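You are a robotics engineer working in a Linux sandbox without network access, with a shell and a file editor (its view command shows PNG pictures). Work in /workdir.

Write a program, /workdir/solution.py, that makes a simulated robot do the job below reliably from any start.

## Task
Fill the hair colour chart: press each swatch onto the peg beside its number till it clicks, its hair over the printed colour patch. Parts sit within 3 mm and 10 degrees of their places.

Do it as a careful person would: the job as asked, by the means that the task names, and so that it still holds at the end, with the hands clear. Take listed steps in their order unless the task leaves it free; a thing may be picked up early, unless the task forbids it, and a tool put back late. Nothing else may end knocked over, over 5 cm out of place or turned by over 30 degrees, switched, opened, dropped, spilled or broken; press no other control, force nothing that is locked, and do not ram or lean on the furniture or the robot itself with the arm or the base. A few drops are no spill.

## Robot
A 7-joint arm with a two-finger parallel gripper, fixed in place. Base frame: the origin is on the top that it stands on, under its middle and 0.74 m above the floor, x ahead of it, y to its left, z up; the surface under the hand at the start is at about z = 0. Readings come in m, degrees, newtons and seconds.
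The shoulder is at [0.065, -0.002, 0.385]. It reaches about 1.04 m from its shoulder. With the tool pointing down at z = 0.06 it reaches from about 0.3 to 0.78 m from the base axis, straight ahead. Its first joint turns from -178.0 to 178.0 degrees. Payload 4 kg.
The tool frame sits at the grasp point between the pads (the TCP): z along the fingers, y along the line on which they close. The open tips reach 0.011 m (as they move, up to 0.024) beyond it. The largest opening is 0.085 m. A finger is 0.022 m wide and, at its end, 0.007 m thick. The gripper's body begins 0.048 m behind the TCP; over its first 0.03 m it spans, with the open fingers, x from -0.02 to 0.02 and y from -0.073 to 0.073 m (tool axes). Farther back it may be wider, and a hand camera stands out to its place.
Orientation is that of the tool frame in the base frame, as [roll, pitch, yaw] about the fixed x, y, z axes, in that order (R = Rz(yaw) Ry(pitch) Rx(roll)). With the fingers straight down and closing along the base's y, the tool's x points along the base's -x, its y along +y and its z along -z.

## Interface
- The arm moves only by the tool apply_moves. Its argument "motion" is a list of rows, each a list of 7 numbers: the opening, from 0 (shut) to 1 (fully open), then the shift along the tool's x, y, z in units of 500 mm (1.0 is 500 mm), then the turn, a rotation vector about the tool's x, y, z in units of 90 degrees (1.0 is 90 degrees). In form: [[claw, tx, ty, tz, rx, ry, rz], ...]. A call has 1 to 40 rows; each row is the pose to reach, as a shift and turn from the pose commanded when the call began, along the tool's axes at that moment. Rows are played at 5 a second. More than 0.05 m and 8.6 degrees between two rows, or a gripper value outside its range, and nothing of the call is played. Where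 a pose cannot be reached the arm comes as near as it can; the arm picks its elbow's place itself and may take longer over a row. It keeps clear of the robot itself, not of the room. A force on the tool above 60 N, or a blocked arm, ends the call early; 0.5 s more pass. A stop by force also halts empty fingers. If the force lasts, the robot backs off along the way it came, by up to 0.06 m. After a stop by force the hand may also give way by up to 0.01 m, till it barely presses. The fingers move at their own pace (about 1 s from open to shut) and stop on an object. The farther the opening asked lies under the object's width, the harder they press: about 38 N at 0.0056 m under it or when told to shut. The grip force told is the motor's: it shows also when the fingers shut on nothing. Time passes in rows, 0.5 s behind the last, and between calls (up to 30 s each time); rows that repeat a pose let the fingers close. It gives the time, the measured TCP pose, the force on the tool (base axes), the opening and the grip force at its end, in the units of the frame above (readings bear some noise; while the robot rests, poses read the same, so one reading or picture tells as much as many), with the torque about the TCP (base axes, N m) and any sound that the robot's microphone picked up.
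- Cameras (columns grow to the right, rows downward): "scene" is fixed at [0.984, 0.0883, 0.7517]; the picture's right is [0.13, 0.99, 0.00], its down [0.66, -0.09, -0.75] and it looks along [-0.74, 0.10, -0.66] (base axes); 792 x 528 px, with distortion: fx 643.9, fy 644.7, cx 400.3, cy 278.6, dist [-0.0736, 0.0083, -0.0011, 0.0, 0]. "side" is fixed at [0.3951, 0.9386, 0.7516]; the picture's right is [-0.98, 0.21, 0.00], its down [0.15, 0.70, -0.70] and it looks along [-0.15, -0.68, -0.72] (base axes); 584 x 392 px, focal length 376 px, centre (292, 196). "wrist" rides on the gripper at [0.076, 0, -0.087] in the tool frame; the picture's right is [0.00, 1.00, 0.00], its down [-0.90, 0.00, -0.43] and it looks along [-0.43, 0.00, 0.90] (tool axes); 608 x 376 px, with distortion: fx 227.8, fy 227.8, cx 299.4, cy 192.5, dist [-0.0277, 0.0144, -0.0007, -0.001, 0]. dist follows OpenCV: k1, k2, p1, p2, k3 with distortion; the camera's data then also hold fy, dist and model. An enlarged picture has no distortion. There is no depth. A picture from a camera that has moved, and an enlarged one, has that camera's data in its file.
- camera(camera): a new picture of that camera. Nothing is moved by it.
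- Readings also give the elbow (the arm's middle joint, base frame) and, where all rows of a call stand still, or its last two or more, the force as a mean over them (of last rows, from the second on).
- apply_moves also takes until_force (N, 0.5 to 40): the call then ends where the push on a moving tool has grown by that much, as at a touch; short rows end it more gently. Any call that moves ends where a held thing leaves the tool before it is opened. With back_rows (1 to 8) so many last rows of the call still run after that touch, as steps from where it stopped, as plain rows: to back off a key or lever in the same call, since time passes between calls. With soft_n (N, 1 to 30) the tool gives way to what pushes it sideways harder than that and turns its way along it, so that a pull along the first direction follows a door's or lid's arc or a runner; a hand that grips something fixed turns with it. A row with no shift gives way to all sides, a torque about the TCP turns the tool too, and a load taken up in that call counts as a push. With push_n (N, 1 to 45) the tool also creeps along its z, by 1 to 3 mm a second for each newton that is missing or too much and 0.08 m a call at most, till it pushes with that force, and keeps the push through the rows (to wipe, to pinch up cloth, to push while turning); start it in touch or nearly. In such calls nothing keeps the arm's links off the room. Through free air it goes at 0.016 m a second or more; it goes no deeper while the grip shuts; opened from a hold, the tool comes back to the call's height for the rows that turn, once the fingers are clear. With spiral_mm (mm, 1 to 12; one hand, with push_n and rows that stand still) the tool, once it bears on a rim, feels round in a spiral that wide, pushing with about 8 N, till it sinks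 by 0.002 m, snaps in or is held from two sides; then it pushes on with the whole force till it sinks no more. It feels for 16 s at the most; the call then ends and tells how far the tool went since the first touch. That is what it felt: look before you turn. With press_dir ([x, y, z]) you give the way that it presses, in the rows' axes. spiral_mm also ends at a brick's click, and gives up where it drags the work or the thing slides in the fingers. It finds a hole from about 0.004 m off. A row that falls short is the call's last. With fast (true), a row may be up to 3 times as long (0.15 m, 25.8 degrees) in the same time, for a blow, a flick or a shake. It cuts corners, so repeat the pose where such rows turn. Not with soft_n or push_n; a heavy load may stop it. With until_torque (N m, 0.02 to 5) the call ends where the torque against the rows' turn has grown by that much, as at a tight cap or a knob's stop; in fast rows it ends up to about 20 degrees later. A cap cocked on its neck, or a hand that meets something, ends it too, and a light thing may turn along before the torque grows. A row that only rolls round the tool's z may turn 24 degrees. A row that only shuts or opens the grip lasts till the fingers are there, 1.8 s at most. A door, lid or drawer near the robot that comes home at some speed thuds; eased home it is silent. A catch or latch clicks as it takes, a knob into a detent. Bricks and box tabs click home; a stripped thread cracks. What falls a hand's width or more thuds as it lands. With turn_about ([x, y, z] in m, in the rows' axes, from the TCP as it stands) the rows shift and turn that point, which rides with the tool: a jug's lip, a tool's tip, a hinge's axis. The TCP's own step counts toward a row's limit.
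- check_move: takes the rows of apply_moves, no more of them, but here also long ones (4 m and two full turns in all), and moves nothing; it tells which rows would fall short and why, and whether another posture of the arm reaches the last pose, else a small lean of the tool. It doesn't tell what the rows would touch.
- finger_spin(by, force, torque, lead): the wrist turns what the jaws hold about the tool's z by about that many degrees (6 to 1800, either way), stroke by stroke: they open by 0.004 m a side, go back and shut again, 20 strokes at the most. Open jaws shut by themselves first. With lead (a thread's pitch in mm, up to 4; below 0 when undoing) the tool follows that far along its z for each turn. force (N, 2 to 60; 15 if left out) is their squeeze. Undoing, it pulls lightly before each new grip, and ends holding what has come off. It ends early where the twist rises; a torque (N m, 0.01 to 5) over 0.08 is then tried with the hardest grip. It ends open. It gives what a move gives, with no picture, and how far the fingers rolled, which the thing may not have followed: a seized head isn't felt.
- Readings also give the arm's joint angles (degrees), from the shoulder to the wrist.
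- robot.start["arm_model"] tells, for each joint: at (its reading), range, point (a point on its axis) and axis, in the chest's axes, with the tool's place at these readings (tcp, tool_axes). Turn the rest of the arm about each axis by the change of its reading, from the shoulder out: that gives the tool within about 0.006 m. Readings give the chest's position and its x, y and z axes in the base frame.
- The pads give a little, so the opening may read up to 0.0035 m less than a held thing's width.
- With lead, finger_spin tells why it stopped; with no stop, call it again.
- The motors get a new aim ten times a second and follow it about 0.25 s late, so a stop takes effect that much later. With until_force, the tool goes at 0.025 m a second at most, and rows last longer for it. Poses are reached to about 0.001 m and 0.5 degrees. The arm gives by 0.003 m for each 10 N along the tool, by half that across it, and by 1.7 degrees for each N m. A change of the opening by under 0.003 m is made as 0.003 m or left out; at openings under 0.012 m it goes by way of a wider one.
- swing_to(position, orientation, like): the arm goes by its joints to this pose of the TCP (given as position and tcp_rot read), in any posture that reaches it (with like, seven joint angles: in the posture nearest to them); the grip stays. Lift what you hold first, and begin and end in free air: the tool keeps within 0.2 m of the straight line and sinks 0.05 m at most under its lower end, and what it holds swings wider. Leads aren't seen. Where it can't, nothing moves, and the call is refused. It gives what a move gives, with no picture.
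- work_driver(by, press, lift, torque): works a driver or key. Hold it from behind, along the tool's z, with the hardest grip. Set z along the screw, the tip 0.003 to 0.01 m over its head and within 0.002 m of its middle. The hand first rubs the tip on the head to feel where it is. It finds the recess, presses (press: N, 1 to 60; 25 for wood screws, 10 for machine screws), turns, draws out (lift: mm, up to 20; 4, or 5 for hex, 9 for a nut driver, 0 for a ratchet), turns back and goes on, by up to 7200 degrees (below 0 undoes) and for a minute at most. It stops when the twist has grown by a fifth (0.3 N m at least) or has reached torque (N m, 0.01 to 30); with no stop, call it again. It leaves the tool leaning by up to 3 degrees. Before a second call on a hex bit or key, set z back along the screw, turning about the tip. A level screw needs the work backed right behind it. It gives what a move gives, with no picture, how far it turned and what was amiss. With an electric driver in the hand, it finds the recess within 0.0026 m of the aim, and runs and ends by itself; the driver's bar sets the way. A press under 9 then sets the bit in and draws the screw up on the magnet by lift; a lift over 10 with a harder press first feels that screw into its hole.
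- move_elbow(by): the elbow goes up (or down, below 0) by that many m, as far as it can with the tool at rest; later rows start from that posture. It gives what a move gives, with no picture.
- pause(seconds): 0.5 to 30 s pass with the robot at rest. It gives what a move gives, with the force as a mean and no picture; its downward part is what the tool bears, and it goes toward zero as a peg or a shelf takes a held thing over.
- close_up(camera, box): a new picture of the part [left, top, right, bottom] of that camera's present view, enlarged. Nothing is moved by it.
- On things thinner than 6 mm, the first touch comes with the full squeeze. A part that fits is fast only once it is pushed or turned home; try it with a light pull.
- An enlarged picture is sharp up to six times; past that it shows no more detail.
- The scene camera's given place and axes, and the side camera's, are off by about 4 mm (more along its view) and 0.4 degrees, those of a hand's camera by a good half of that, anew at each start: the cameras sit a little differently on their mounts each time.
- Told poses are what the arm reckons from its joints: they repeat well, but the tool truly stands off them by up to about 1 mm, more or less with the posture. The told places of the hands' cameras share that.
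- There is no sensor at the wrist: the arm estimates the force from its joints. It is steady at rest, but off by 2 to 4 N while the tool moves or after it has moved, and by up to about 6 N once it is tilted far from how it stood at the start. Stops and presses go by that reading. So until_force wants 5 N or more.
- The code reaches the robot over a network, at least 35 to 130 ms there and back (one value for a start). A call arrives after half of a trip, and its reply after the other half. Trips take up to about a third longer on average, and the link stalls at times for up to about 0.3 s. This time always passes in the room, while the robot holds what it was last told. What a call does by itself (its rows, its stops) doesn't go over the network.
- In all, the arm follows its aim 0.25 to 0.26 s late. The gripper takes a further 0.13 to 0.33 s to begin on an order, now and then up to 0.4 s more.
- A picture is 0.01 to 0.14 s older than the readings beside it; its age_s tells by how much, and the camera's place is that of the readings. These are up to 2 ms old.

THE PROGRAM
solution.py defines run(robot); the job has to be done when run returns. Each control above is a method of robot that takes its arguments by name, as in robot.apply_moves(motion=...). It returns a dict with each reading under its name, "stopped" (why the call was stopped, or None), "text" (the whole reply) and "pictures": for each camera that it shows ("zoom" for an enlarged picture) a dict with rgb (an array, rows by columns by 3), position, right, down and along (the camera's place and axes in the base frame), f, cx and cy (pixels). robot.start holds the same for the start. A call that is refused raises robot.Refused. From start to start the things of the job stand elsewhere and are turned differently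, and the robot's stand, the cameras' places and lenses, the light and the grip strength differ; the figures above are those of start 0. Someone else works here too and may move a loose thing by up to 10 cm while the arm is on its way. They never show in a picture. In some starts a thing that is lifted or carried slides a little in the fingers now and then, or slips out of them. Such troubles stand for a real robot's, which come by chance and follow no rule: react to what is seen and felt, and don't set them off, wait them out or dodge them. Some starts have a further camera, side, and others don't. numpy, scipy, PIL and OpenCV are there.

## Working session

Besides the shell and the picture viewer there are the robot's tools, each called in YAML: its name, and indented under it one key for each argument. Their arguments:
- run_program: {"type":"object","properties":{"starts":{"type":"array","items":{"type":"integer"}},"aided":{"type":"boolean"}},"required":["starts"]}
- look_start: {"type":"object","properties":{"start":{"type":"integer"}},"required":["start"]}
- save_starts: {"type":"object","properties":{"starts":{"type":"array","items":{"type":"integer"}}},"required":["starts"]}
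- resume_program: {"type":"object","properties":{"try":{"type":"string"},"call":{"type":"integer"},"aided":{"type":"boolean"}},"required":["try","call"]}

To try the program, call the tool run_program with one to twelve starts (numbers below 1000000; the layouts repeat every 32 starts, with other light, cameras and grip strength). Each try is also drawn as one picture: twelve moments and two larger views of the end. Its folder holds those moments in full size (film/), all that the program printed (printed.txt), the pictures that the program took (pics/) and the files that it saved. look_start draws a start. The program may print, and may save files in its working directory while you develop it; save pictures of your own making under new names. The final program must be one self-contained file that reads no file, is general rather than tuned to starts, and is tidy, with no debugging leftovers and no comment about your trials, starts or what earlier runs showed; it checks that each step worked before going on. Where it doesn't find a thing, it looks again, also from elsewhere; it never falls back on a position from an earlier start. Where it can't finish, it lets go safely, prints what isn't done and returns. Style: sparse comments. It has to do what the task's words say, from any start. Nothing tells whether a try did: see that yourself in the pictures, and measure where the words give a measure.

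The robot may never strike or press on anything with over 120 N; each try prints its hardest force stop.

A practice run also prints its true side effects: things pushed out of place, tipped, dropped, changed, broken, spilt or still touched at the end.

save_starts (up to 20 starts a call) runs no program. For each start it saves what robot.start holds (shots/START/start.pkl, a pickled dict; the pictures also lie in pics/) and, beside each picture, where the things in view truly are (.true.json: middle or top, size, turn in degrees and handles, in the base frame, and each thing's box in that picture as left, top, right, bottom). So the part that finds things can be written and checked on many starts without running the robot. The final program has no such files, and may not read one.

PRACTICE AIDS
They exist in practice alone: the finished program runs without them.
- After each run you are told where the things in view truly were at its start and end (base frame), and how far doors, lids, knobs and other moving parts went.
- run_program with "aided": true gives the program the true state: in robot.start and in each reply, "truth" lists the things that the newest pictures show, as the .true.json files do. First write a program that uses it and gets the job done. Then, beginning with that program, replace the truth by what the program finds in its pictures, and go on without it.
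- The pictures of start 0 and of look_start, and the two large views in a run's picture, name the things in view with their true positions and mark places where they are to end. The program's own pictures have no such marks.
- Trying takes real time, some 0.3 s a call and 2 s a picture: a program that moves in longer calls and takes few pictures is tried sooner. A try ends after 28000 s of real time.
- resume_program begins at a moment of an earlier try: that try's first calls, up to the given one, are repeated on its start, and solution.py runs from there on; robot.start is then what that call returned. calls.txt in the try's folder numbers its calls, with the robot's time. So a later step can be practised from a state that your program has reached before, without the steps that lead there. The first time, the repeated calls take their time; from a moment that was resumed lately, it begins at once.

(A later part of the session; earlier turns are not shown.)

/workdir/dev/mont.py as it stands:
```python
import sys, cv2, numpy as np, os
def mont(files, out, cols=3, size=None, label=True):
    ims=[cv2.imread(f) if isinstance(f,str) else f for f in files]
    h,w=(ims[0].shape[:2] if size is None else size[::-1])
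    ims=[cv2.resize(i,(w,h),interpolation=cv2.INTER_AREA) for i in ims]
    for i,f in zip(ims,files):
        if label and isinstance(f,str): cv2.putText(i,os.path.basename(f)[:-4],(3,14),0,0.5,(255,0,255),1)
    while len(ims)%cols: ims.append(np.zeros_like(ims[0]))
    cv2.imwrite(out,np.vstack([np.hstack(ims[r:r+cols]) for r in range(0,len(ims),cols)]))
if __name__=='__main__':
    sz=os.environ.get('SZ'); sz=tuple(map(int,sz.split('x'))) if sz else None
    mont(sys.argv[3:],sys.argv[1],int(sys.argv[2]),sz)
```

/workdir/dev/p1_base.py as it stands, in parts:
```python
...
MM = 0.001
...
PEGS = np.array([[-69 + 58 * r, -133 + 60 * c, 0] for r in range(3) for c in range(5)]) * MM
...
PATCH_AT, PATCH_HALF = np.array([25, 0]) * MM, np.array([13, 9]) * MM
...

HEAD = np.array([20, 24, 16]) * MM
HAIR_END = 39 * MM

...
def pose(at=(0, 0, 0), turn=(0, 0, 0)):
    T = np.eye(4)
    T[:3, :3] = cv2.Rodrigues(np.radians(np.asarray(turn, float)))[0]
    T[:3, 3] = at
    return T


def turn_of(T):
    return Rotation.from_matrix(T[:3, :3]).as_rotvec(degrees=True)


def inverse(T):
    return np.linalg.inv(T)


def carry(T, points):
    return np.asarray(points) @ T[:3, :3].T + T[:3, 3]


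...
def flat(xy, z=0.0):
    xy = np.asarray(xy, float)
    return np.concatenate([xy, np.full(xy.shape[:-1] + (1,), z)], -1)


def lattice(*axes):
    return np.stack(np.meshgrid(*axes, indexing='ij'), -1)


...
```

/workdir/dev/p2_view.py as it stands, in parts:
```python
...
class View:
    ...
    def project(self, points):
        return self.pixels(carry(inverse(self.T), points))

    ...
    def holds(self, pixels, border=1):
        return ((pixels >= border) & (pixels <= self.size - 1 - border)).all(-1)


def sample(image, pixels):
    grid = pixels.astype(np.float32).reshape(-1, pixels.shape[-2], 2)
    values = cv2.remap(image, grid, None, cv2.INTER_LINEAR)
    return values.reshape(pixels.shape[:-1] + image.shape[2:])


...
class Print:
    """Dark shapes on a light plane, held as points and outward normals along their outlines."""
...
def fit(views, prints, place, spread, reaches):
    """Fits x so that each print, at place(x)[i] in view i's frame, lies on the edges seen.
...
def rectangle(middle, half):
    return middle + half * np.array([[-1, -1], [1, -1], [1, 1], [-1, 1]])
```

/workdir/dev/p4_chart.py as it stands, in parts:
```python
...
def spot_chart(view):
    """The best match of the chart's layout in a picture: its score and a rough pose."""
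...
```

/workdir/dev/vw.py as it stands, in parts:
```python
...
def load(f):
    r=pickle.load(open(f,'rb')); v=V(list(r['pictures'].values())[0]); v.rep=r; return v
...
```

run_program:
  starts: [8,4,19,23]
  aided: true

```text
start 8: the program ran to its end; ended at 55 s after 84 calls; force stops 0; side effects: none; picture: runs/006_start8/film.png
truly, at the start (base frame, m): black hair swatch middle [0.336, -0.107, 0.016], turned 93.0 degrees; chestnut hair swatch middle [0.373, 0.002, 0.016], turned -102.0 degrees; ash hair swatch middle [0.336, 0.514, 0.016], turned 85.0 degrees; golden hair swatch middle [0.336, 0.061, 0.016], turned 95.0 degrees; blonde hair swatch middle [0.32, 0.628, 0.016], turned -45.0 degrees; cherry hair swatch middle [0.336, 0.461, 0.016], turned 94.0 degrees; copper hair swatch middle [0.232, 0.509, 0.016], turned 84.0 degrees; honey hair swatch middle [0.262, -0.006, 0.016], turned 61.0 degrees; slate hair swatch middle [0.246, -0.052, 0.016], turned 89.0 degrees; silver hair swatch middle [0.246, 0.57, 0.016], turned 82.0 degrees; rose hair swatch middle [0.269, -0.131, 0.016], turned -177.0 degrees; violet hair swatch middle [0.246, 0.059, 0.016], turned 88.0 degrees; navy hair swatch middle [0.336, 0.573, 0.016], turned 95.0 degrees; lagoon hair swatch middle [0.336, -0.051, 0.016], turned 95.0 degrees; moss hair swatch middle [0.232, 0.619, 0.016], turned -107.0 degrees; hair colour chart middle [0.295, 0.26, 0.019], turned 90.0 degrees
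truly, at the end (base frame, m): black hair swatch middle [0.336, -0.107, 0.016], turned 93.0 degrees; chestnut hair swatch middle [0.373, 0.002, 0.016], turned -102.0 degrees; ash hair swatch middle [0.336, 0.514, 0.016], turned 85.0 degrees; golden hair swatch middle [0.336, 0.061, 0.016], turned 95.0 degrees; blonde hair swatch middle [0.32, 0.628, 0.016], turned -45.0 degrees; cherry hair swatch middle [0.336, 0.461, 0.016], turned 94.0 degrees; copper hair swatch middle [0.232, 0.509, 0.016], turned 84.0 degrees; honey hair swatch middle [0.262, -0.006, 0.016], turned 61.0 degrees; slate hair swatch middle [0.246, -0.052, 0.016], turned 89.0 degrees; silver hair swatch middle [0.246, 0.57, 0.016], turned 82.0 degrees; rose hair swatch middle [0.269, -0.131, 0.016], turned -177.0 degrees; violet hair swatch middle [0.246, 0.059, 0.016], turned 88.0 degrees; navy hair swatch middle [0.336, 0.573, 0.016], turned 95.0 degrees; lagoon hair swatch middle [0.336, -0.051, 0.016], turned 95.0 degrees; moss hair swatch middle [0.232, 0.619, 0.016], turned -107.0 degrees; hair colour chart middle [0.295, 0.26, 0.019], turned 90.0 degrees
 0.001 m and 42.0 degrees; another posture of the arm reaches the last pose)
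plate would fall short: row 10, 11, 12, 13, 14, 15, 16 (row 10: the arm would meet the robot's body; short by 0.007 m and 88.0 degrees; no clear posture reaches the last pose from here)
pole would fall short: row 10, 11, 12, 13, 14, 15, 16 (row 10: the arm would meet the robot's body; short by 0.02 m and 150.0 degrees; no clear posture reaches the last pose from here)

start 4: the program ran to its end; ended at 27 s after 31 calls; force stops 0; side effects: none; picture: runs/006_start4/film.png
truly, at the start (base frame, m): black hair swatch middle [0.324, -0.182, 0.015], turned -39.0 degrees; chestnut hair swatch middle [0.358, -0.02, 0.012], turned 147.0 degrees; ash hair swatch middle [0.244, 0.471, 0.016], turned 82.0 degrees; golden hair swatch middle [0.301, 0.006, 0.016], turned -9.0 degrees; blonde hair swatch middle [0.318, 0.562, 0.016], turned -91.0 degrees; cherry hair swatch middle [0.3, 0.405, 0.016], turned 113.0 degrees; copper hair swatch middle [0.174, 0.458, 0.016], turned 167.0 degrees; honey hair swatch middle [0.196, -0.045, 0.016], turned 95.0 degrees; slate hair swatch middle [0.21, -0.097, 0.016], turned 179.0 degrees; silver hair swatch middle [0.196, 0.52, 0.016], turned 82.0 degrees; rose hair swatch middle [0.14, -0.157, 0.014], turned 27.0 degrees; violet hair swatch middle [0.196, 0.009, 0.016], turned 88.0 degrees; navy hair swatch middle [0.286, 0.523, 0.016], turned 95.0 degrees; lagoon hair swatch middle [0.316, -0.088, 0.016], turned -76.0 degrees; moss hair swatch middle [0.196, 0.589, 0.016], turned -71.0 degrees; hair colour chart middle [0.245, 0.21, 0.019], turned 90.0 degrees
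truly, at the end (base frame, m): black hair swatch middle [0.324, -0.182, 0.015], turned -39.0 degrees; chestnut hair swatch middle [0.358, -0.02, 0.012], turned 147.0 degrees; ash hair swatch middle [0.244, 0.471, 0.016], turned 82.0 degrees; golden hair swatch middle [0.301, 0.006, 0.016], turned -9.0 degrees; blonde hair swatch middle [0.318, 0.562, 0.016], turned -91.0 degrees; cherry hair swatch middle [0.3, 0.405, 0.016], turned 113.0 degrees; copper hair swatch middle [0.174, 0.458, 0.016], turned 167.0 degrees; honey hair swatch middle [0.196, -0.045, 0.016], turned 95.0 degrees; slate hair swatch middle [0.21, -0.097, 0.016], turned 179.0 degrees; silver hair swatch middle [0.196, 0.52, 0.016], turned 82.0 degrees; rose hair swatch middle [0.14, -0.157, 0.014], turned 27.0 degrees; violet hair swatch middle [0.196, 0.009, 0.016], turned 88.0 degrees; navy hair swatch middle [0.286, 0.523, 0.016], turned 95.0 degrees; lagoon hair swatch middle [0.316, -0.088, 0.016], turned -76.0 degrees; moss hair swatch middle [0.196, 0.589, 0.016], turned -71.0 degrees; staff t-shirt middle [0.394, -0.339, 0.05], its own corners (two of the hem, then the upper outer ends) [[0.35, -0.438, 0.006], [0.369, -0.405, 0.005], [0.434, -0.436, 0.035], [0.419, -0.435, 0.008]], the middle of its top edge [0.415, -0.28, 0.082], 12% lying open
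0, 22.3, 63.4, -18.4, 69.0, 30.8] 19 [0.001 0.245]
chart-180 15.9 [85.5, 24.0, 2.1, 140.1, 36.6, 24.4, -117.0] -83 [0.0021 0.2119]
chart90 19.3 [28.3, 19.6, -10.9, 138.3, -22.6, 18.4, -107.6] -128 [0.0005 0.3849]
tile-0.25 21.6 [3.7, 9.7, 7.4, 138.7, -3.4, 35.6, -83.5] -88 [0.0013 0.3011]
tile-0.4 23.5 [-25.5, 11.6, 13.3, 135.9, -4.7, 33.2, -47.1] -53 [0.0009 0.4361]
rose 26.4 [-40.2, 39.1, 16.3, 139.7, -34.6, 22.4, -64.3] -101 [0.0015 0.2398]

start 19: the program ran to its end; ended at 30 s after 37 calls; force stops 0; side effects: none; picture: runs/006_start19/film.png
truly, at the start (base frame, m): black hair swatch middle [0.386, -0.107, 0.016], turned 93.0 degrees; chestnut hair swatch middle [0.456, 0.006, 0.013], turned 68.0 degrees; ash hair swatch middle [0.419, 0.506, 0.016], turned 141.0 degrees; golden hair swatch middle [0.386, 0.061, 0.016], turned 95.0 degrees; blonde hair swatch middle [0.386, 0.629, 0.016], turned 93.0 degrees; cherry hair swatch middle [0.341, 0.449, 0.016], turned -88.0 degrees; copper hair swatch middle [0.296, 0.517, 0.016], turned 93.0 degrees; honey hair swatch middle [0.231, -0.034, 0.011], turned -75.0 degrees; slate hair swatch middle [0.316, -0.07, 0.016], turned 44.0 degrees; silver hair swatch middle [0.224, 0.587, 0.011], turned -34.0 degrees; rose hair swatch middle [0.266, -0.138, 0.016], turned -156.0 degrees; violet hair swatch middle [0.316, 0.04, 0.016], turned 4.0 degrees; navy hair swatch middle [0.386, 0.573, 0.016], turned 95.0 degrees; lagoon hair swatch middle [0.416, -0.062, 0.016], turned -77.0 degrees; moss hair swatch middle [0.296, 0.63, 0.016], turned 95.0 degrees; hair colour chart middle [0.345, 0.26, 0.019], turned 90.0 degrees
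truly, at the end (base frame, m): black hair swatch middle [0.386, -0.107, 0.016], turned 93.0 degrees; chestnut hair swatch middle [0.456, 0.006, 0.013], turned 68.0 degrees; ash hair swatch middle [0.419, 0.506, 0.016], turned 141.0 degrees; golden hair swatch middle [0.386, 0.061, 0.016], turned 95.0 degrees; blonde hair swatch middle [0.386, 0.629, 0.016], turned 93.0 degrees; cherry hair swatch middle [0.341, 0.449, 0.016], turned -88.0 degrees; copper hair swatch middle [0.296, 0.517, 0.016], turned 93.0 degrees; honey hair swatch middle [0.231, -0.034, 0.011], turned -75.0 degrees; slate hair swatch middle [0.316, -0.07, 0.016], turned 44.0 degrees; silver hair swatch middle [0.224, 0.587, 0.011], turned -34.0 degrees; rose hair swatch middle [0.266, -0.138, 0.016], turned -156.0 degrees; violet hair swatch middle [0.316, 0.04, 0.016], turned 4.0 degrees; navy hair swatch middle [0.386, 0.573, 0.016], turned 95.0 degrees; lagoon hair swatch middle [0.416, -0.062, 0.016], turned -77.0 degrees; moss hair swatch middle [0.296, 0.63, 0.016], turned 95.0 degrees; hair colour chart middle [0.345, 0.26, 0.019], turned 90.0 degrees
, 50.4, 128.0, -62.8, 43.0, -62.4] -123 [0.0005 0.4472]
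tile-0.25 18.8 [58.5, 26.8, 68.5, 130.6, -36.9, 45.1, -54.7] -98 [0.0017 0.4902]
tile-0.4 20.7 [26.7, 27.1, 63.3, 127.4, -34.8, 45.1, -30.2] -70 [0.0008 0.2236]
rose 22.9 [5.2, 40.0, 40.4, 141.7, -77.6, 25.0, -21.2] -102 [0.0005 0.3039]
honey 24.8 [28.0, 42.1, 36.7, 140.9, -59.3, 29.2, -37.5] -101 [0.001  0.3309]
silver 29.9 [92.7, 63.1, 31.3, 65.3, -32.3, 59.8, -75.4] -95 [0.0016 0.2356]

start 23: the program ran to its end; ended at 32 s after 37 calls; force stops 0; side effects: none; picture: runs/006_start23/film.png
truly, at the start (base frame, m): black hair swatch middle [0.345, -0.175, 0.016], turned 160.0 degrees; chestnut hair swatch middle [0.401, -0.048, 0.014], turned -157.0 degrees; ash hair swatch middle [0.401, 0.481, 0.013], turned -3.0 degrees; golden hair swatch middle [0.336, 0.011, 0.016], turned 95.0 degrees; blonde hair swatch middle [0.402, 0.56, 0.013], turned -9.0 degrees; cherry hair swatch middle [0.291, 0.438, 0.016], turned -148.0 degrees; copper hair swatch middle [0.225, 0.459, 0.016], turned -94.0 degrees; honey hair swatch middle [0.264, -0.049, 0.016], turned -92.0 degrees; slate hair swatch middle [0.23, -0.105, 0.016], turned 80.0 degrees; silver hair swatch middle [0.246, 0.52, 0.016], turned 82.0 degrees; rose hair swatch middle [0.271, -0.194, 0.013], turned -165.0 degrees; violet hair swatch middle [0.245, 0.01, 0.016], turned -63.0 degrees; navy hair swatch middle [0.336, 0.523, 0.016], turned 95.0 degrees; lagoon hair swatch middle [0.309, -0.104, 0.016], turned 4.0 degrees; moss hair swatch middle [0.246, 0.579, 0.016], turned 95.0 degrees; hair colour chart middle [0.295, 0.21, 0.019], turned 90.0 degrees
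truly, at the end (base frame, m): black hair swatch middle [0.345, -0.175, 0.016], turned 160.0 degrees; chestnut hair swatch middle [0.401, -0.048, 0.014], turned -157.0 degrees; ash hair swatch middle [0.401, 0.481, 0.013], turned -3.0 degrees; golden hair swatch middle [0.336, 0.011, 0.016], turned 95.0 degrees; blonde hair swatch middle [0.402, 0.56, 0.013], turned -9.0 degrees; cherry hair swatch middle [0.291, 0.438, 0.016], turned -148.0 degrees; copper hair swatch middle [0.225, 0.459, 0.016], turned -94.0 degrees; honey hair swatch middle [0.264, -0.049, 0.016], turned -92.0 degrees; slate hair swatch middle [0.23, -0.105, 0.016], turned 80.0 degrees; silver hair swatch middle [0.246, 0.52, 0.016], turned 82.0 degrees; rose hair swatch middle [0.271, -0.194, 0.013], turned -165.0 degrees; violet hair swatch middle [0.245, 0.01, 0.016], turned -63.0 degrees; navy hair swatch middle [0.336, 0.523, 0.016], turned 95.0 degrees; lagoon hair swatch middle [0.309, -0.104, 0.016], turned 4.0 degrees; moss hair swatch middle [0.246, 0.579, 0.016], turned 95.0 degrees; guest towel middle [0.514, 0.79, 0.021], its own corners [[0.558, 0.742, 0.003], [0.499, 0.804, 0.006], [0.435, 0.89, 0.006], [0.462, 0.684, 0.005]], 35% lying open
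, -4.4, 140.6, -42.6, 17.4, -77.6] -118 [0.0009 0.4913]
tile-0.25 20.6 [14.8, 10.0, 22.3, 138.6, -7.2, 32.2, -76.6] -86 [0.001  0.2236]
tile-0.4 22.8 [-13.8, 16.1, 26.6, 130.3, -12.5, 35.8, -40.2] -55 [0.0005 0.1732]
chestnut 25.5 [11.0, 39.0, 17.2, 124.7, -31.9, 20.4, -66.9] -98 [0.001  0.2733]
ash 30.4 [66.9, 58.0, 14.4, 70.9, -15.5, 52.7, -84.6] -95 [0.0043 0.4902]
blonde 31.9 [68.7, 67.1, 14.5, 49.0, -14.5, 65.5, -87.4] -94 [0.0007 0.342 ]
```

```bash
cd /workdir; ls runs; for d in runs/*_start8 runs/*_start4; do grep -v '^ *$' $d/printed.txt; done
```

```text
003_start0
004_start0
005_start0
006_start19
006_start23
006_start4
006_start8
0.2410847179645674 0.735052927024825 0.30950029079150915 [ 6.010e-02 -1.240e-04  3.849e-01]
chart-10 2.4 [27.1, 30.6, -22.7, 117.7, 19.7, 35.5, 107.0] 126 [0.001  0.1733]
chart-90 5.5 [64.0, 38.1, 5.7, 101.8, 8.8, 59.3, 25.0] 29 [0.0008 0.2122]
tile0.25 7.4 [62.2, 41.0, -0.3, 81.6, 0.2, 57.6, 27.6] 28 [0.0007 0.1732]
tile0.4 9.3 [68.4, 60.4, -0.1, 40.5, 0.2, 78.9, 21.7] 22 [0.0006 0.3316]
chart-180 14.7 [99.6, 28.2, 20.5, 140.2, 46.3, 14.3, -126.6] -84 [0.0009 0.192 ]
chart90 18.0 [24.5, 23.7, -17.8, 132.5, -15.0, 15.6, -116.4] -129 [0.0014 0.3749]
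tile-0.25 20.2 [9.6, 11.3, -1.7, 135.9, 0.4, 33.0, -101.5] -101 [0.0009 0.245 ]
tile-0.4 21.9 [-17.0, 12.8, 6.3, 133.7, -2.2, 33.8, -65.4] -68 [0.0012 0.3743]
rose 24.8 [-19.1, 42.0, 4.2, 134.1, -35.5, 4.7, -106.9] -143 [0.0006 0.1976]
black 26.1 [-4.3, 43.1, 10.4, 126.6, -33.1, 12.7, -108.0] -141 [0.0006 0.1526]
slate 27.5 [-6.2, 42.9, -3.8, 142.5, -37.1, -3.0, -106.2] -144 [0.0008 0.1424]
lagoon 29.0 [5.0, 42.7, 8.0, 128.8, -30.8, 10.7, -109.9] -141 [0.0007 0.5013]
honey 30.5 [8.4, 42.7, -5.7, 143.4, -33.5, -7.3, -109.1] -143 [0.0006 0.2014]
chestnut 31.9 [18.5, 44.3, 13.0, 122.0, -32.2, 17.0, -107.8] -139 [0.0004 0.3701]
violet 33.8 [28.1, 42.7, -3.9, 142.5, -36.6, -2.8, -105.5] -142 [0.0013 0.3946]
golden 35.2 [28.6, 42.8, 8.2, 128.8, -32.1, 10.6, -107.9] -140 [0.0011 0.2876]
cherry 39.0 [72.6, 59.5, 14.4, 75.3, -16.6, 47.4, -123.5] -135 [0.0024 0.2562]
copper 40.5 [84.1, 59.3, 12.6, 75.1, -14.7, 47.4, -124.8] -135 [0.0005 0.3272]
ash 42.7 [74.1, 64.4, 14.9, 62.6, -16.5, 54.9, -124.7] -134 [0.0011 0.1951]
silver 44.3 [83.0, 66.3, 13.6, 57.5, -14.9, 57.7, -126.1] -134 [0.0008 0.2085]
navy 46.0 [74.0, 72.1, 15.2, 43.3, -16.1, 66.3, -127.1] -134 [0.0014 0.4206]
moss 47.4 [83.1, 73.9, 14.7, 38.8, -14.9, 68.7, -130.4] -136 [0.001  0.4325]
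CANNOT blonde would fall short: row 2, 3, 4 (row 2: joint 4 at its end (1 is at the shoulder); short by 0.015 m and 5.0 degrees; no clear posture reaches the last pose from here; it does with the tool turned by [28.0, -10.0, -1.0] degrees about the base axes)
gx30 52.2 [68.8, 57.8, 46.2, 102.2, 16.5, 58.2, -123.7] -122 [0.0022 0.4447]
gx0 54.5 [69.0, 57.8, 46.3, 102.6, 16.4, 57.7, -124.1] -122 [0.001  0.0661]
CANNOT gy would fall short: row 23, 24, 25, 26, 27, 28 (row 23: joint 2, 7 at its end (1 is at the shoulder); short by 0.001 m and 42.0 degrees; another posture of the arm reaches the last pose)
plate would fall short: row 10, 11, 12, 13, 14, 15, 16 (row 10: the arm would meet the robot's body; short by 0.007 m and 88.0 degrees; no clear posture reaches the last pose from here)
pole would fall short: row 10, 11, 12, 13, 14, 15, 16 (row 10: the arm would meet the robot's body; short by 0.02 m and 150.0 degrees; no clear posture reaches the last pose from here)
0.2427336065942618 0.7350556861686228 0.3095001615508723 [ 5.980e-02 -2.400e-05  3.849e-01]
chart-10 2.9 [40.9, 22.4, -1.8, 130.6, 1.9, 26.8, 126.0] 128 [0.0006 0.2828]
chart-90 6.1 [82.5, 34.7, 28.9, 115.4, -4.8, 52.0, 38.1] 28 [0.0009 0.1414]
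tile0.25 8.1 [78.1, 34.7, 21.5, 96.7, -15.6, 51.9, 39.7] 26 [0.0009 0.3743]
tile0.4 10.2 [80.5, 51.0, 22.3, 63.4, -18.4, 69.0, 30.8] 19 [0.001 0.245]
chart-180 15.9 [85.5, 24.0, 2.1, 140.1, 36.6, 24.4, -117.0] -83 [0.0021 0.2119]
chart90 19.3 [28.3, 19.6, -10.9, 138.3, -22.6, 18.4, -107.6] -128 [0.0005 0.3849]
tile-0.25 21.6 [3.7, 9.7, 7.4, 138.7, -3.4, 35.6, -83.5] -88 [0.0013 0.3011]
tile-0.4 23.5 [-25.5, 11.6, 13.3, 135.9, -4.7, 33.2, -47.1] -53 [0.0009 0.4361]
rose 26.4 [-40.2, 39.1, 16.3, 139.7, -34.6, 22.4, -64.3] -101 [0.0015 0.2398]
```

```bash
cd /workdir; cat > dev/lg.py <<'EOF'
import sys,pickle,cv2,os,re
sys.path.insert(0,'/workdir/dev')
from mont import mont
ims=[]
for d in sys.argv[3:]:
    for k,(n,p) in enumerate(pickle.load(open(f'{d}/log.pkl','rb'))['log']):
        if re.match(sys.argv[2],n):
            i=p['rgb'][:,:,::-1].copy(); cv2.putText(i,f'{k} {n}',(3,14),0,0.5,(255,0,255),1); ims.append(i)
sz=os.environ.get('SZ'); sz=tuple(map(int,sz.split('x'))) if sz else None
mont(ims,'/workdir/v/m.png',int(sys.argv[1]),sz)
EOF
SZ=456x282 python3 dev/lg.py 4 '.' runs/006_start19; cp v/m.png v/m2.png;  python3 dev/lg.py 2 'gx' runs/006_start8
```

```text
(no output)
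```

View /workdir/v/m2.png

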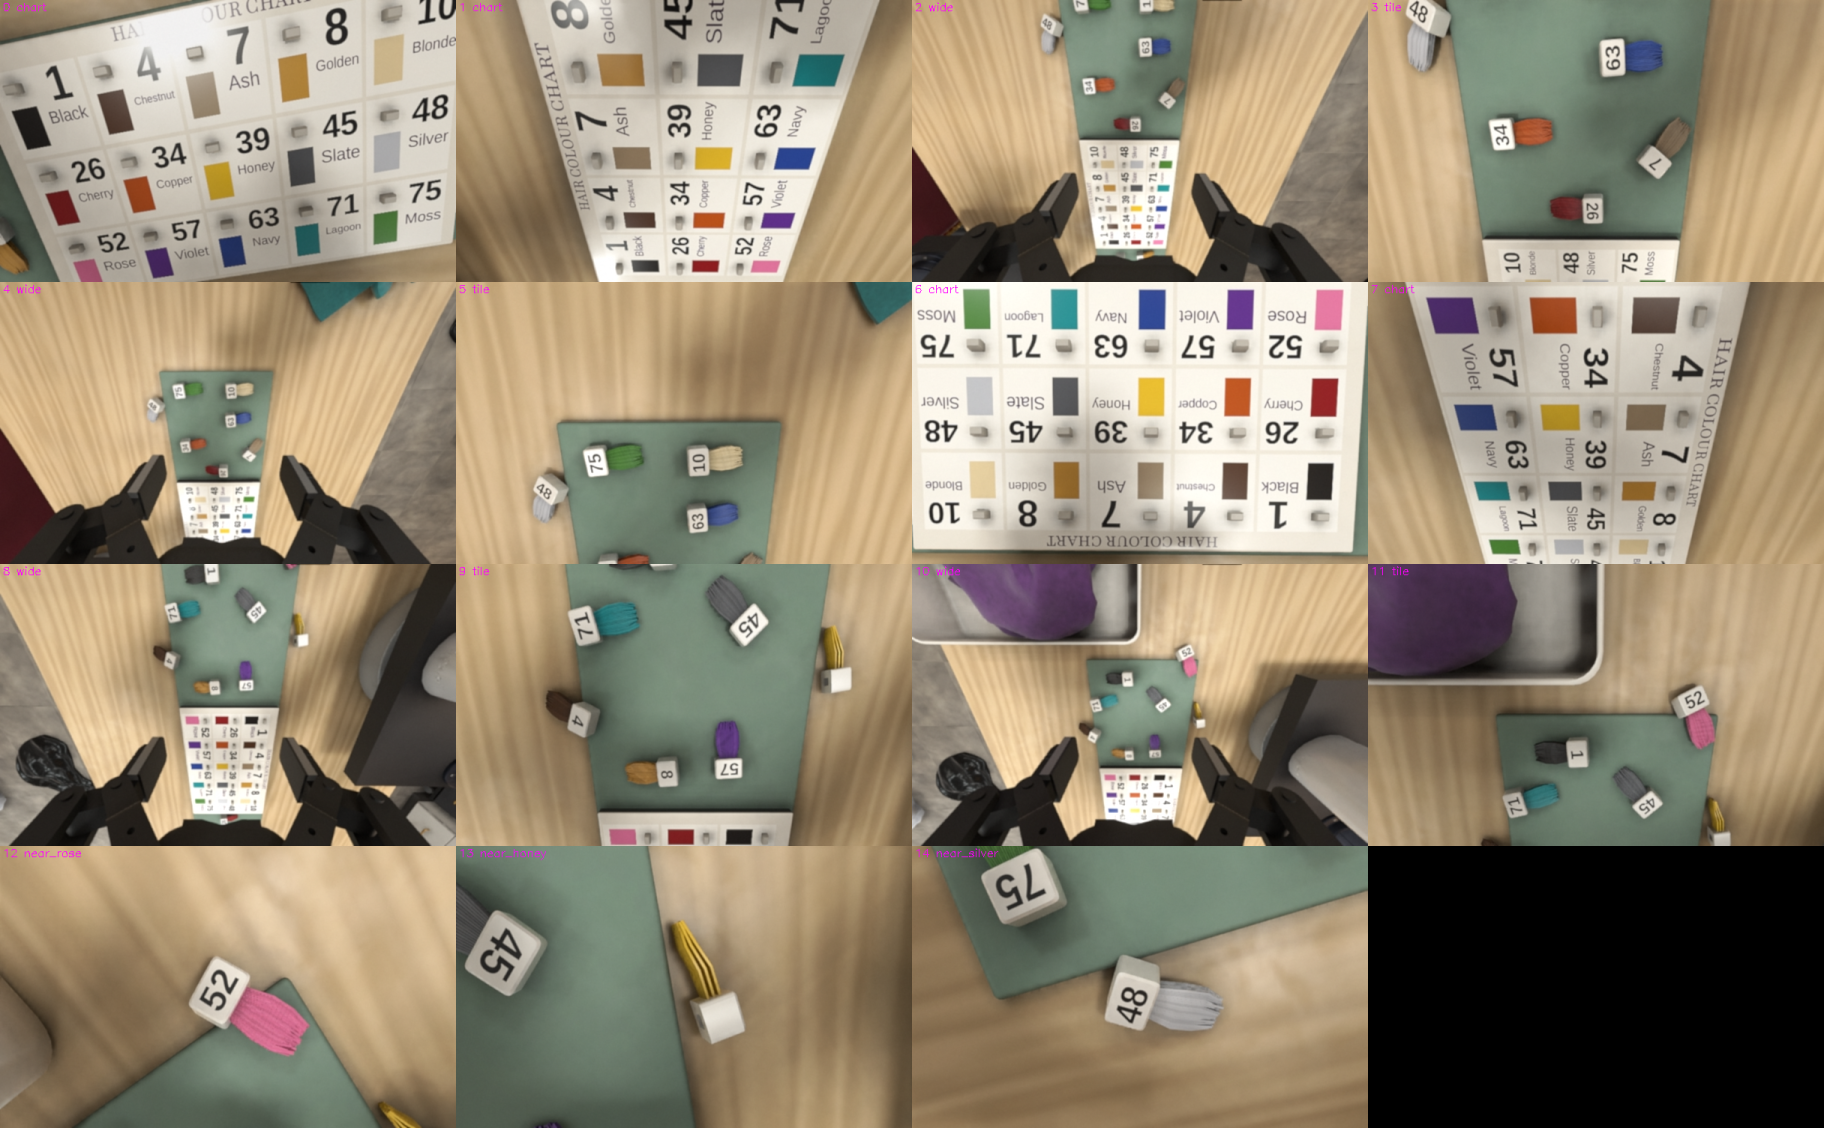

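View /workdir/v/m.png

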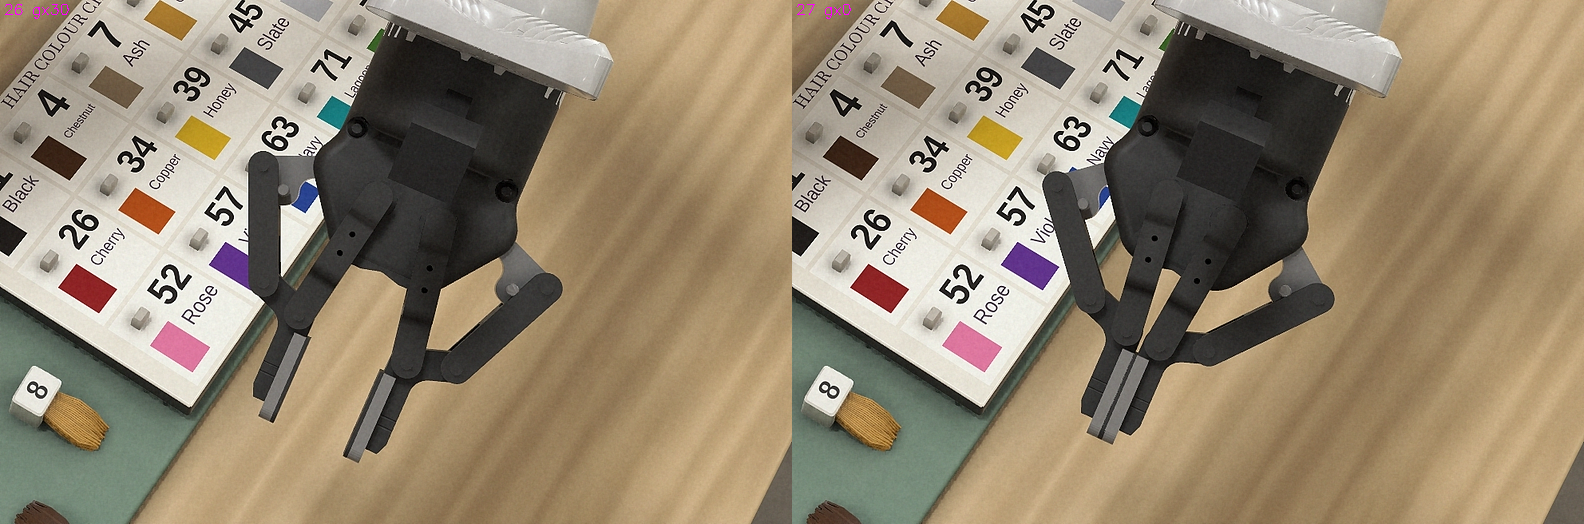

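```bash
cd /workdir/dev
cat > t4.py <<'EOF'
exec(open('p1_base.py').read()+open('p2_view.py').read()+open('p4_chart.py').read())
import pickle,time
patches=Print([rectangle(p[:2]+PATCH_AT,PATCH_HALF) for p in PEGS],2.9*MM)
def calib(views,C,pert=np.eye(4)):
    def place(x):
        M=pert@pose(x[:3],x[3:6]); T=C@pose(x[6:9],x[9:]); return [inverse(v.told@M)@T for v in views]
    x,h=fit(views,[patches]*len(views),place,[4*MM]*3+[.4]*3+[.01,.01,.002,.1,.1,3],np.array([8,8,5,3,1.5,1])*MM)
    return pert@pose(x[:3],x[3:6]),C@pose(x[6:9],x[9:]),h
cal={}
for s in (8,4,19,23):
    L=pickle.load(open(f'../runs/006_start{s}/log.pkl','rb'))
    vs=[View(p) for n,p in L['log'] if n=='chart']
    sc,C0=spot_chart(vs[0])
    for k in range(4):
        t=time.process_time()
        M,C,h=calib(vs,C0,pose(np.random.randn(3)*0.004*(k>0)))
        if k==0: cal[s]=M,C
        print(s,round(sc,2),np.round(M[:3,3]*1e3,2),np.round(turn_of(M),2),np.round(C[:3,3]*1e3,2),np.round(turn_of(C),2),h,round(time.process_time()-t,2))
pickle.dump(cal,open('cal6.pkl','wb'))
L=pickle.load(open(f'../runs/006_start8/log.pkl','rb')); M,C=cal[8]
T={t['name'].split()[0]:t for t in L['truth']}
ims=[]
for n,p in L['log']:
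    if n.startswith('top_'):
        t=T[n[4:]]; v=View(p,M)
        S=pose(t['centre'],[0,0,t['yaw']-90])@pose(turn=[0,4,0])@pose([-0.0145,0,0.008])
        a=np.arange(-150,150)*1e-4+.5e-4
        i=sample(v.rgb,v.project(carry(S,flat(lattice(a,a))))).astype(np.uint8).copy()
        cv2.rectangle(i,(30,50),(269,249),(255,0,0)); ims.append(i[:,:,::-1])
from mont import mont
mont(ims,'../v/m.png',5)
EOF
python3 t4.py
```

```text
8 0.6 [-0.36  1.39 -5.26] [ 0.24 -0.01  0.04] [294.99 260.38  22.13] [ 0.04 -0.01 -0.05] [398 349 448 312] 0.06
8 0.6 [-0.38  1.39 -5.25] [ 0.24 -0.01  0.04] [294.99 260.38  22.13] [ 0.04 -0.01 -0.05] [400 347 449 312] 0.06
8 0.6 [-0.37  1.4  -5.28] [ 0.24 -0.01  0.04] [294.98 260.38  22.15] [ 0.04 -0.01 -0.05] [398 349 448 313] 0.06
8 0.6 [-0.37  1.4  -5.26] [ 0.24 -0.01  0.04] [294.99 260.38  22.14] [ 0.04 -0.01 -0.06] [399 349 448 314] 0.06
4 0.57 [ 2.02  0.86 -3.92] [0.05 0.06 0.18] [245.63 209.55  22.53] [-0.05 -0.04 -0.05] [435 351 432 280] 0.06
4 0.57 [ 1.99  0.86 -3.93] [0.05 0.07 0.18] [245.63 209.55  22.53] [-0.05 -0.04 -0.05] [435 351 432 282] 0.05
4 0.57 [ 2.02  0.89 -3.93] [0.05 0.07 0.18] [245.63 209.55  22.54] [-0.05 -0.04 -0.05] [433 351 433 281] 0.05
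4 0.57 [ 2.05  0.84 -3.91] [0.05 0.06 0.18] [245.63 209.55  22.52] [-0.05 -0.04 -0.06] [436 351 432 281] 0.06
19 0.58 [ 2.02 -0.72 -5.87] [ 0.34 -0.15  0.03] [344.42 260.2   21.84] [ 0.09  0.02 -0.22] [418 357 445 357] 0.06
19 0.58 [ 1.97 -0.77 -5.9 ] [ 0.33 -0.14  0.02] [344.41 260.2   21.85] [ 0.08  0.02 -0.21] [420 355 445 352] 0.05
19 0.58 [ 2.04 -0.71 -5.87] [ 0.35 -0.16  0.05] [344.41 260.2   21.84] [ 0.09  0.01 -0.24] [419 358 443 356] 0.06
19 0.58 [ 2.07 -0.66 -5.88] [ 0.35 -0.17  0.03] [344.41 260.2   21.87] [ 0.09  0.02 -0.23] [417 357 444 354] 0.05
23 0.54 [-0.89  2.1  -6.02] [ 0.25 -0.2   0.48] [294.44 208.81  23.27] [-0.04  0.01 -0.53] [312 337 373 228] 0.06
23 0.54 [-0.92  2.1  -6.06] [ 0.25 -0.19  0.47] [294.44 208.81  23.3 ] [-0.04  0.01 -0.52] [312 332 372 228] 0.06
23 0.54 [-0.84  2.11 -5.96] [ 0.26 -0.21  0.49] [294.45 208.81  23.22] [-0.04  0.01 -0.55] [316 347 373 229] 0.05
23 0.54 [-0.83  2.11 -5.99] [ 0.26 -0.21  0.49] [294.45 208.81  23.25] [-0.04  0.02 -0.55] [314 343 373 227] 0.05
```

View /workdir/v/m.png

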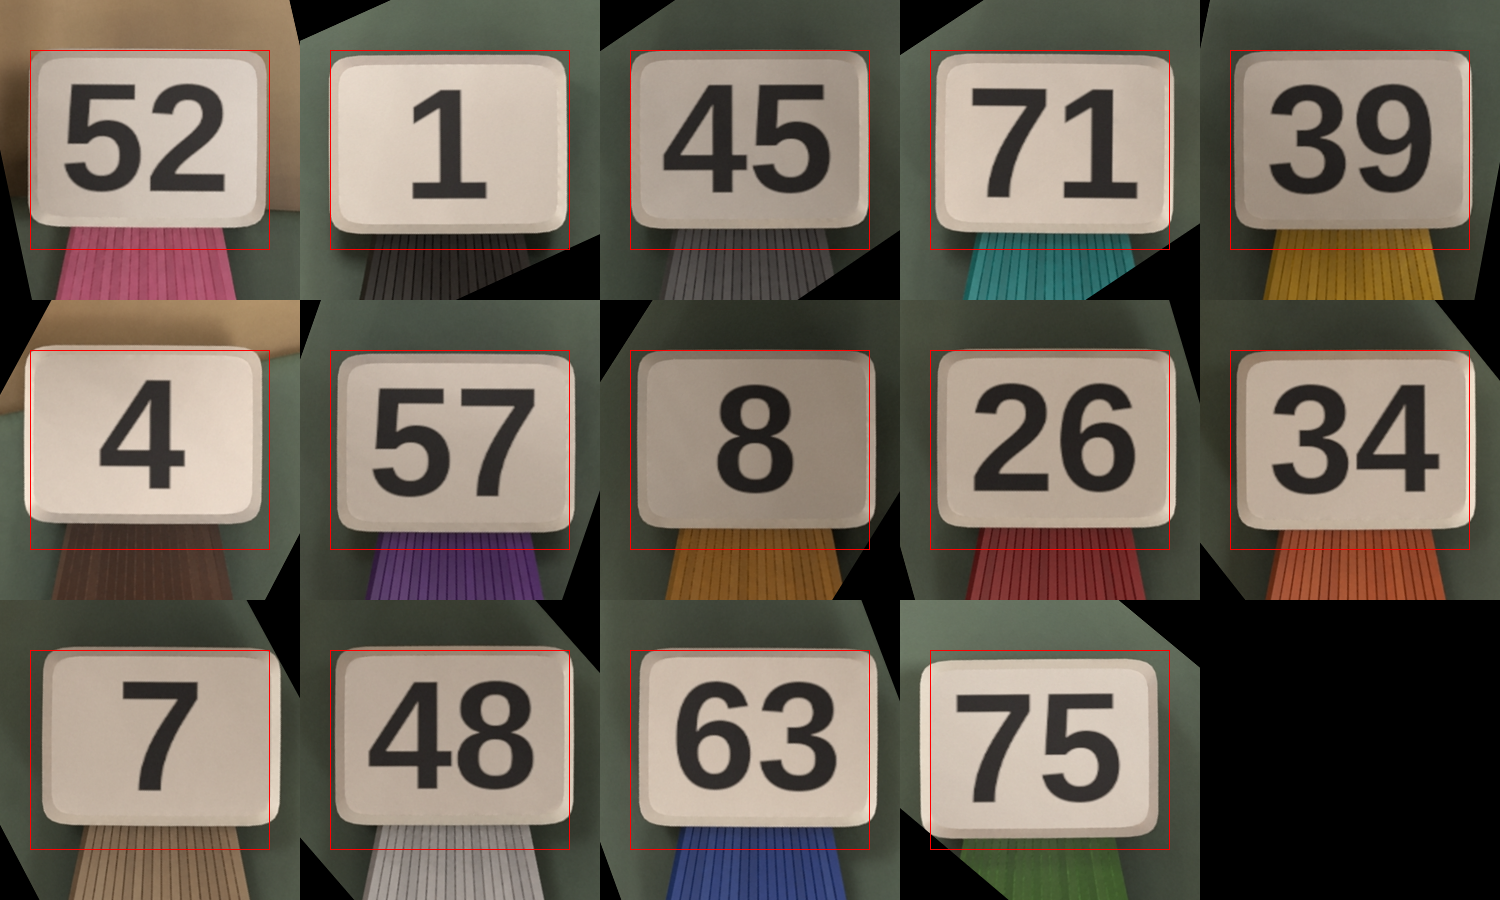

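```bash
cd /workdir/dev; sed -i 's/HEAD = np.array(\[20, 24, 16\])/HEAD = np.array([18, 24, 16])/; s/HAIR_END = 39/HAIR_END = 40/' p1_base.py
cat > t5.py <<'EOF'
exec(open('p1_base.py').read()+open('p2_view.py').read()+open('p4_chart.py').read())
import pickle
NUM=dict(zip('black chestnut ash golden blonde cherry copper honey slate silver rose violet navy lagoon moss'.split(),'1 4 7 8 10 26 34 39 45 48 52 57 63 71 75'.split()))
L=pickle.load(open(f'../runs/006_start8/log.pkl','rb')); M,C=pickle.load(open('cal6.pkl','rb'))[8]
T={t['name'].split()[0]:t for t in L['truth']}
res=2e-5; a=np.arange(-700,700)*res+res/2
out={}
for n,p in L['log']:
    if not n.startswith('top_'): continue
    t=T[n[4:]]; v=View(p,M)
    S=pose(t['centre'],[0,0,t['yaw']-90])@pose(turn=[0,4,0])@pose([-0.0155,0,0.008])
    for it in range(4):
        P=[];N=[]
        for sg in (-1,1):
            for q in np.linspace(-9,9,19): P.append([sg*9,q,-1]); N.append([sg,0,0])
            for q in np.linspace(-6,6,13): P.append([q,sg*12,-1]); N.append([0,sg,0])
        P=np.array(P)*MM;N=np.array(N,float); d=np.linspace(-1,1,61)*(1.6 if it==0 else .5)*MM
        px=v.project(carry(S,P[:,None]+N[:,None]*d[:,None])); pr=sample(v.white,px); ok=v.holds(px).all(1)
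        g=-ndimage.gaussian_filter1d(pr,1.5,axis=1,order=1); w=np.clip(g-.5*g.max(1,keepdims=True),0,None); sh=w@d/(w.sum(1)+1e-9)
        A=np.c_[N[:,0],N[:,1],P[:,0]*N[:,1]-P[:,1]*N[:,0],(P*N).sum(1)/0.135]
        W=ok*1.
        for _ in range(5):
            x=np.linalg.lstsq(A*W[:,None],sh*W,rcond=None)[0]; W=ok/np.sqrt(1+((A@x-sh)/5e-5)**2)
        S=S@pose([x[0],x[1],x[3]],[0,0,np.degrees(x[2])])
    im=sample(v.white,v.project(carry(S,flat(lattice(a,a)))))
    sm=cv2.resize(im,None,fx=.1,fy=.1,interpolation=cv2.INTER_AREA); bg=cv2.resize(cv2.morphologyEx(sm,cv2.MORPH_CLOSE,np.ones((25,25))),im.shape)
    r=cv2.GaussianBlur(im/(bg+1e-3),(0,0),1); ink=np.percentile(r[400:1000,500:900],8)
    m=np.zeros(im.shape,np.uint8); m[380:1020,230:1170]=(r<(1+ink)/2)[380:1020,230:1170]
    k,lab,st,ce=cv2.connectedComponentsWithStats(m); o=sorted([i for i in range(1,k) if st[i,4]>5000],key=lambda i:ce[i,0])
    s=NUM[n[4:]]
    print(s,round(S[2,3]*1e3,2),round(ink,2),[(ch,np.round((ce[i]+.5-700)*.02,2).tolist(),np.round([(st[i,0]-700)*.02,(st[i,0]+st[i,2]-700)*.02,(st[i,1]-700)*.02,(st[i,1]+st[i,3]-700)*.02],2).tolist()) for ch,i in zip(s,o)])
    out[s]=[(ch,(lab==i).astype(np.uint8),ce[i]) for ch,i in zip(s,o)]
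pickle.dump(out,open('glyphs.pkl','wb'))
EOF
python3 t5.py
```

```text
52 24.92 0.26 [('5', [-4.52, -0.04], [-8.24, -0.66, -5.34, 5.4]), ('2', [4.15, 0.26], [0.32, 7.74, -5.44, 5.3])]
1 24.9 0.26 [('1', [-0.1, 0.63], [-3.56, 3.78, -5.44, 5.42])]
45 24.85 0.24 [('4', [-4.04, 0.1], [-8.62, -0.3, -5.44, 5.3]), ('5', [4.11, -0.09], [0.32, 8.02, -5.44, 5.42])]
71 25.04 0.24 [('7', [-4.43, -1.27], [-8.28, -0.94, -5.46, 5.4]), ('1', [4.39, 0.6], [0.96, 8.26, -5.46, 5.42])]
39 24.85 0.22 [('3', [-4.06, 0.02], [-8.38, -0.8, -5.54, 5.42]), ('9', [4.2, -0.26], [0.34, 7.78, -5.54, 5.3])]
4 24.74 0.25 [('4', [0.36, 0.18], [-4.3, 4.18, -5.44, 5.42])]
57 24.75 0.25 [('5', [-4.58, -0.08], [-8.32, -0.66, -5.44, 5.4]), ('7', [4.3, -1.3], [0.5, 7.8, -5.44, 5.3])]
8 25.04 0.2 [('8', [-0.14, 0.02], [-3.92, 3.62, -5.44, 5.4])]
26 25.3 0.21 [('2', [-4.43, 0.25], [-8.24, -0.84, -5.44, 5.3]), ('6', [3.94, 0.13], [0.36, 7.8, -5.44, 5.4])]
34 25.41 0.21 [('3', [-4.05, 0.01], [-8.36, -0.8, -5.54, 5.4]), ('4', [4.58, 0.04], [0.04, 8.26, -5.44, 5.18])]
7 24.99 0.23 [('7', [0.02, -1.27], [-3.88, 3.56, -5.44, 5.42])]
48 25.24 0.23 [('4', [-4.0, 0.15], [-8.56, -0.32, -5.32, 5.3]), ('8', [4.09, 0.02], [0.32, 7.84, -5.44, 5.4])]
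63 25.04 0.23 [('6', [-4.64, 0.0], [-8.18, -0.8, -5.56, 5.28]), ('3', [4.53, -0.01], [0.22, 7.8, -5.56, 5.38])]
75 24.88 0.25 [('7', [-4.39, -1.31], [-8.18, -0.92, -5.44, 5.3]), ('5', [4.12, -0.09], [0.34, 8.02, -5.44, 5.4])]
```

```bash
cd /workdir/dev; cat >> t5.py <<'EOF'
EOF
sed -i "s/    out\[s\]=\[/    out.setdefault('S',{})[s]=S; out[s]=[/" t5.py; python3 t5.py >/dev/null
cat > t6.py <<'EOF'
import pickle,cv2,numpy as np,textwrap
from scipy.optimize import least_squares
G=pickle.load(open('glyphs.pkl','rb'))
def polys(m,eps=4.0):
    cs,h=cv2.findContours(m,cv2.RETR_CCOMP,cv2.CHAIN_APPROX_NONE); out=[]
    for c,hh in zip(cs,h[0]):
        if len(c)<50: continue
        p=cv2.approxPolyDP(c,eps,True)[:,0].astype(float); c=c[:,0].astype(float)
        while True:
            d=np.linalg.norm(p-np.roll(p,-1,0),axis=1); k=d.argmin()
            if d[k]>16: break
            p[k]=(p[k]+p[(k+1)%len(p)])/2; p=np.delete(p,(k+1)%len(p),0)
        def seg(p):
            a=p;b=np.roll(p,-1,0); t=np.clip(((c[:,None]-a)*(b-a)).sum(2)/((b-a)**2).sum(1),0,1)
            return np.linalg.norm(c[:,None]-a-t[...,None]*(b-a),axis=2).argmin(1)
        k=seg(p); far=np.linalg.norm(c[:,None]-p,axis=2).min(1)>5
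        def res(x):
            q=x.reshape(-1,2); a=q[k];b=np.roll(q,-1,0)[k]; d=(b-a)/np.linalg.norm(b-a,axis=1)[:,None]
            return np.r_[((c-a)[:,0]*d[:,1]-(c-a)[:,1]*d[:,0])*far,0.5*(x-p.ravel())]
        q=least_squares(res,p.ravel()).x.reshape(-1,2)
        q=((q+.5-700)*.02)[:,::-1]   # X down, Y right, mm
        area=np.sum(q[:,0]*np.roll(q[:,1],-1)-q[:,1]*np.roll(q[:,0],-1))
        if (area>0)!=(hh[3]<0): q=q[::-1]
        out.append(q)
    return out
exact={s:sum([polys(m,2.5) for _,m,_ in v],[]) for s,v in G.items() if s!='S'}
src={'1':('71',1),'2':('52',1),'3':('63',1),'4':('45',0),'5':('75',1),'6':('26',1),'7':('57',1),'8':('48',1),'9':('39',1)}
font={}
for d,(s,k) in src.items():
    font[d]=[q-[0,(k-.5)*8.6] for q in polys(G[s][k][1])]
pickle.dump((font,exact),open('font.pkl','wb'))
print({d:[len(q) for q in v] for d,v in font.items()})
EOF
python3 t6.py
```

```text
{'1': [11], '2': [34], '3': [51], '4': [12, 3], '5': [37], '6': [40, 16], '7': [14], '8': [33, 15, 16], '9': [41, 16]}
```

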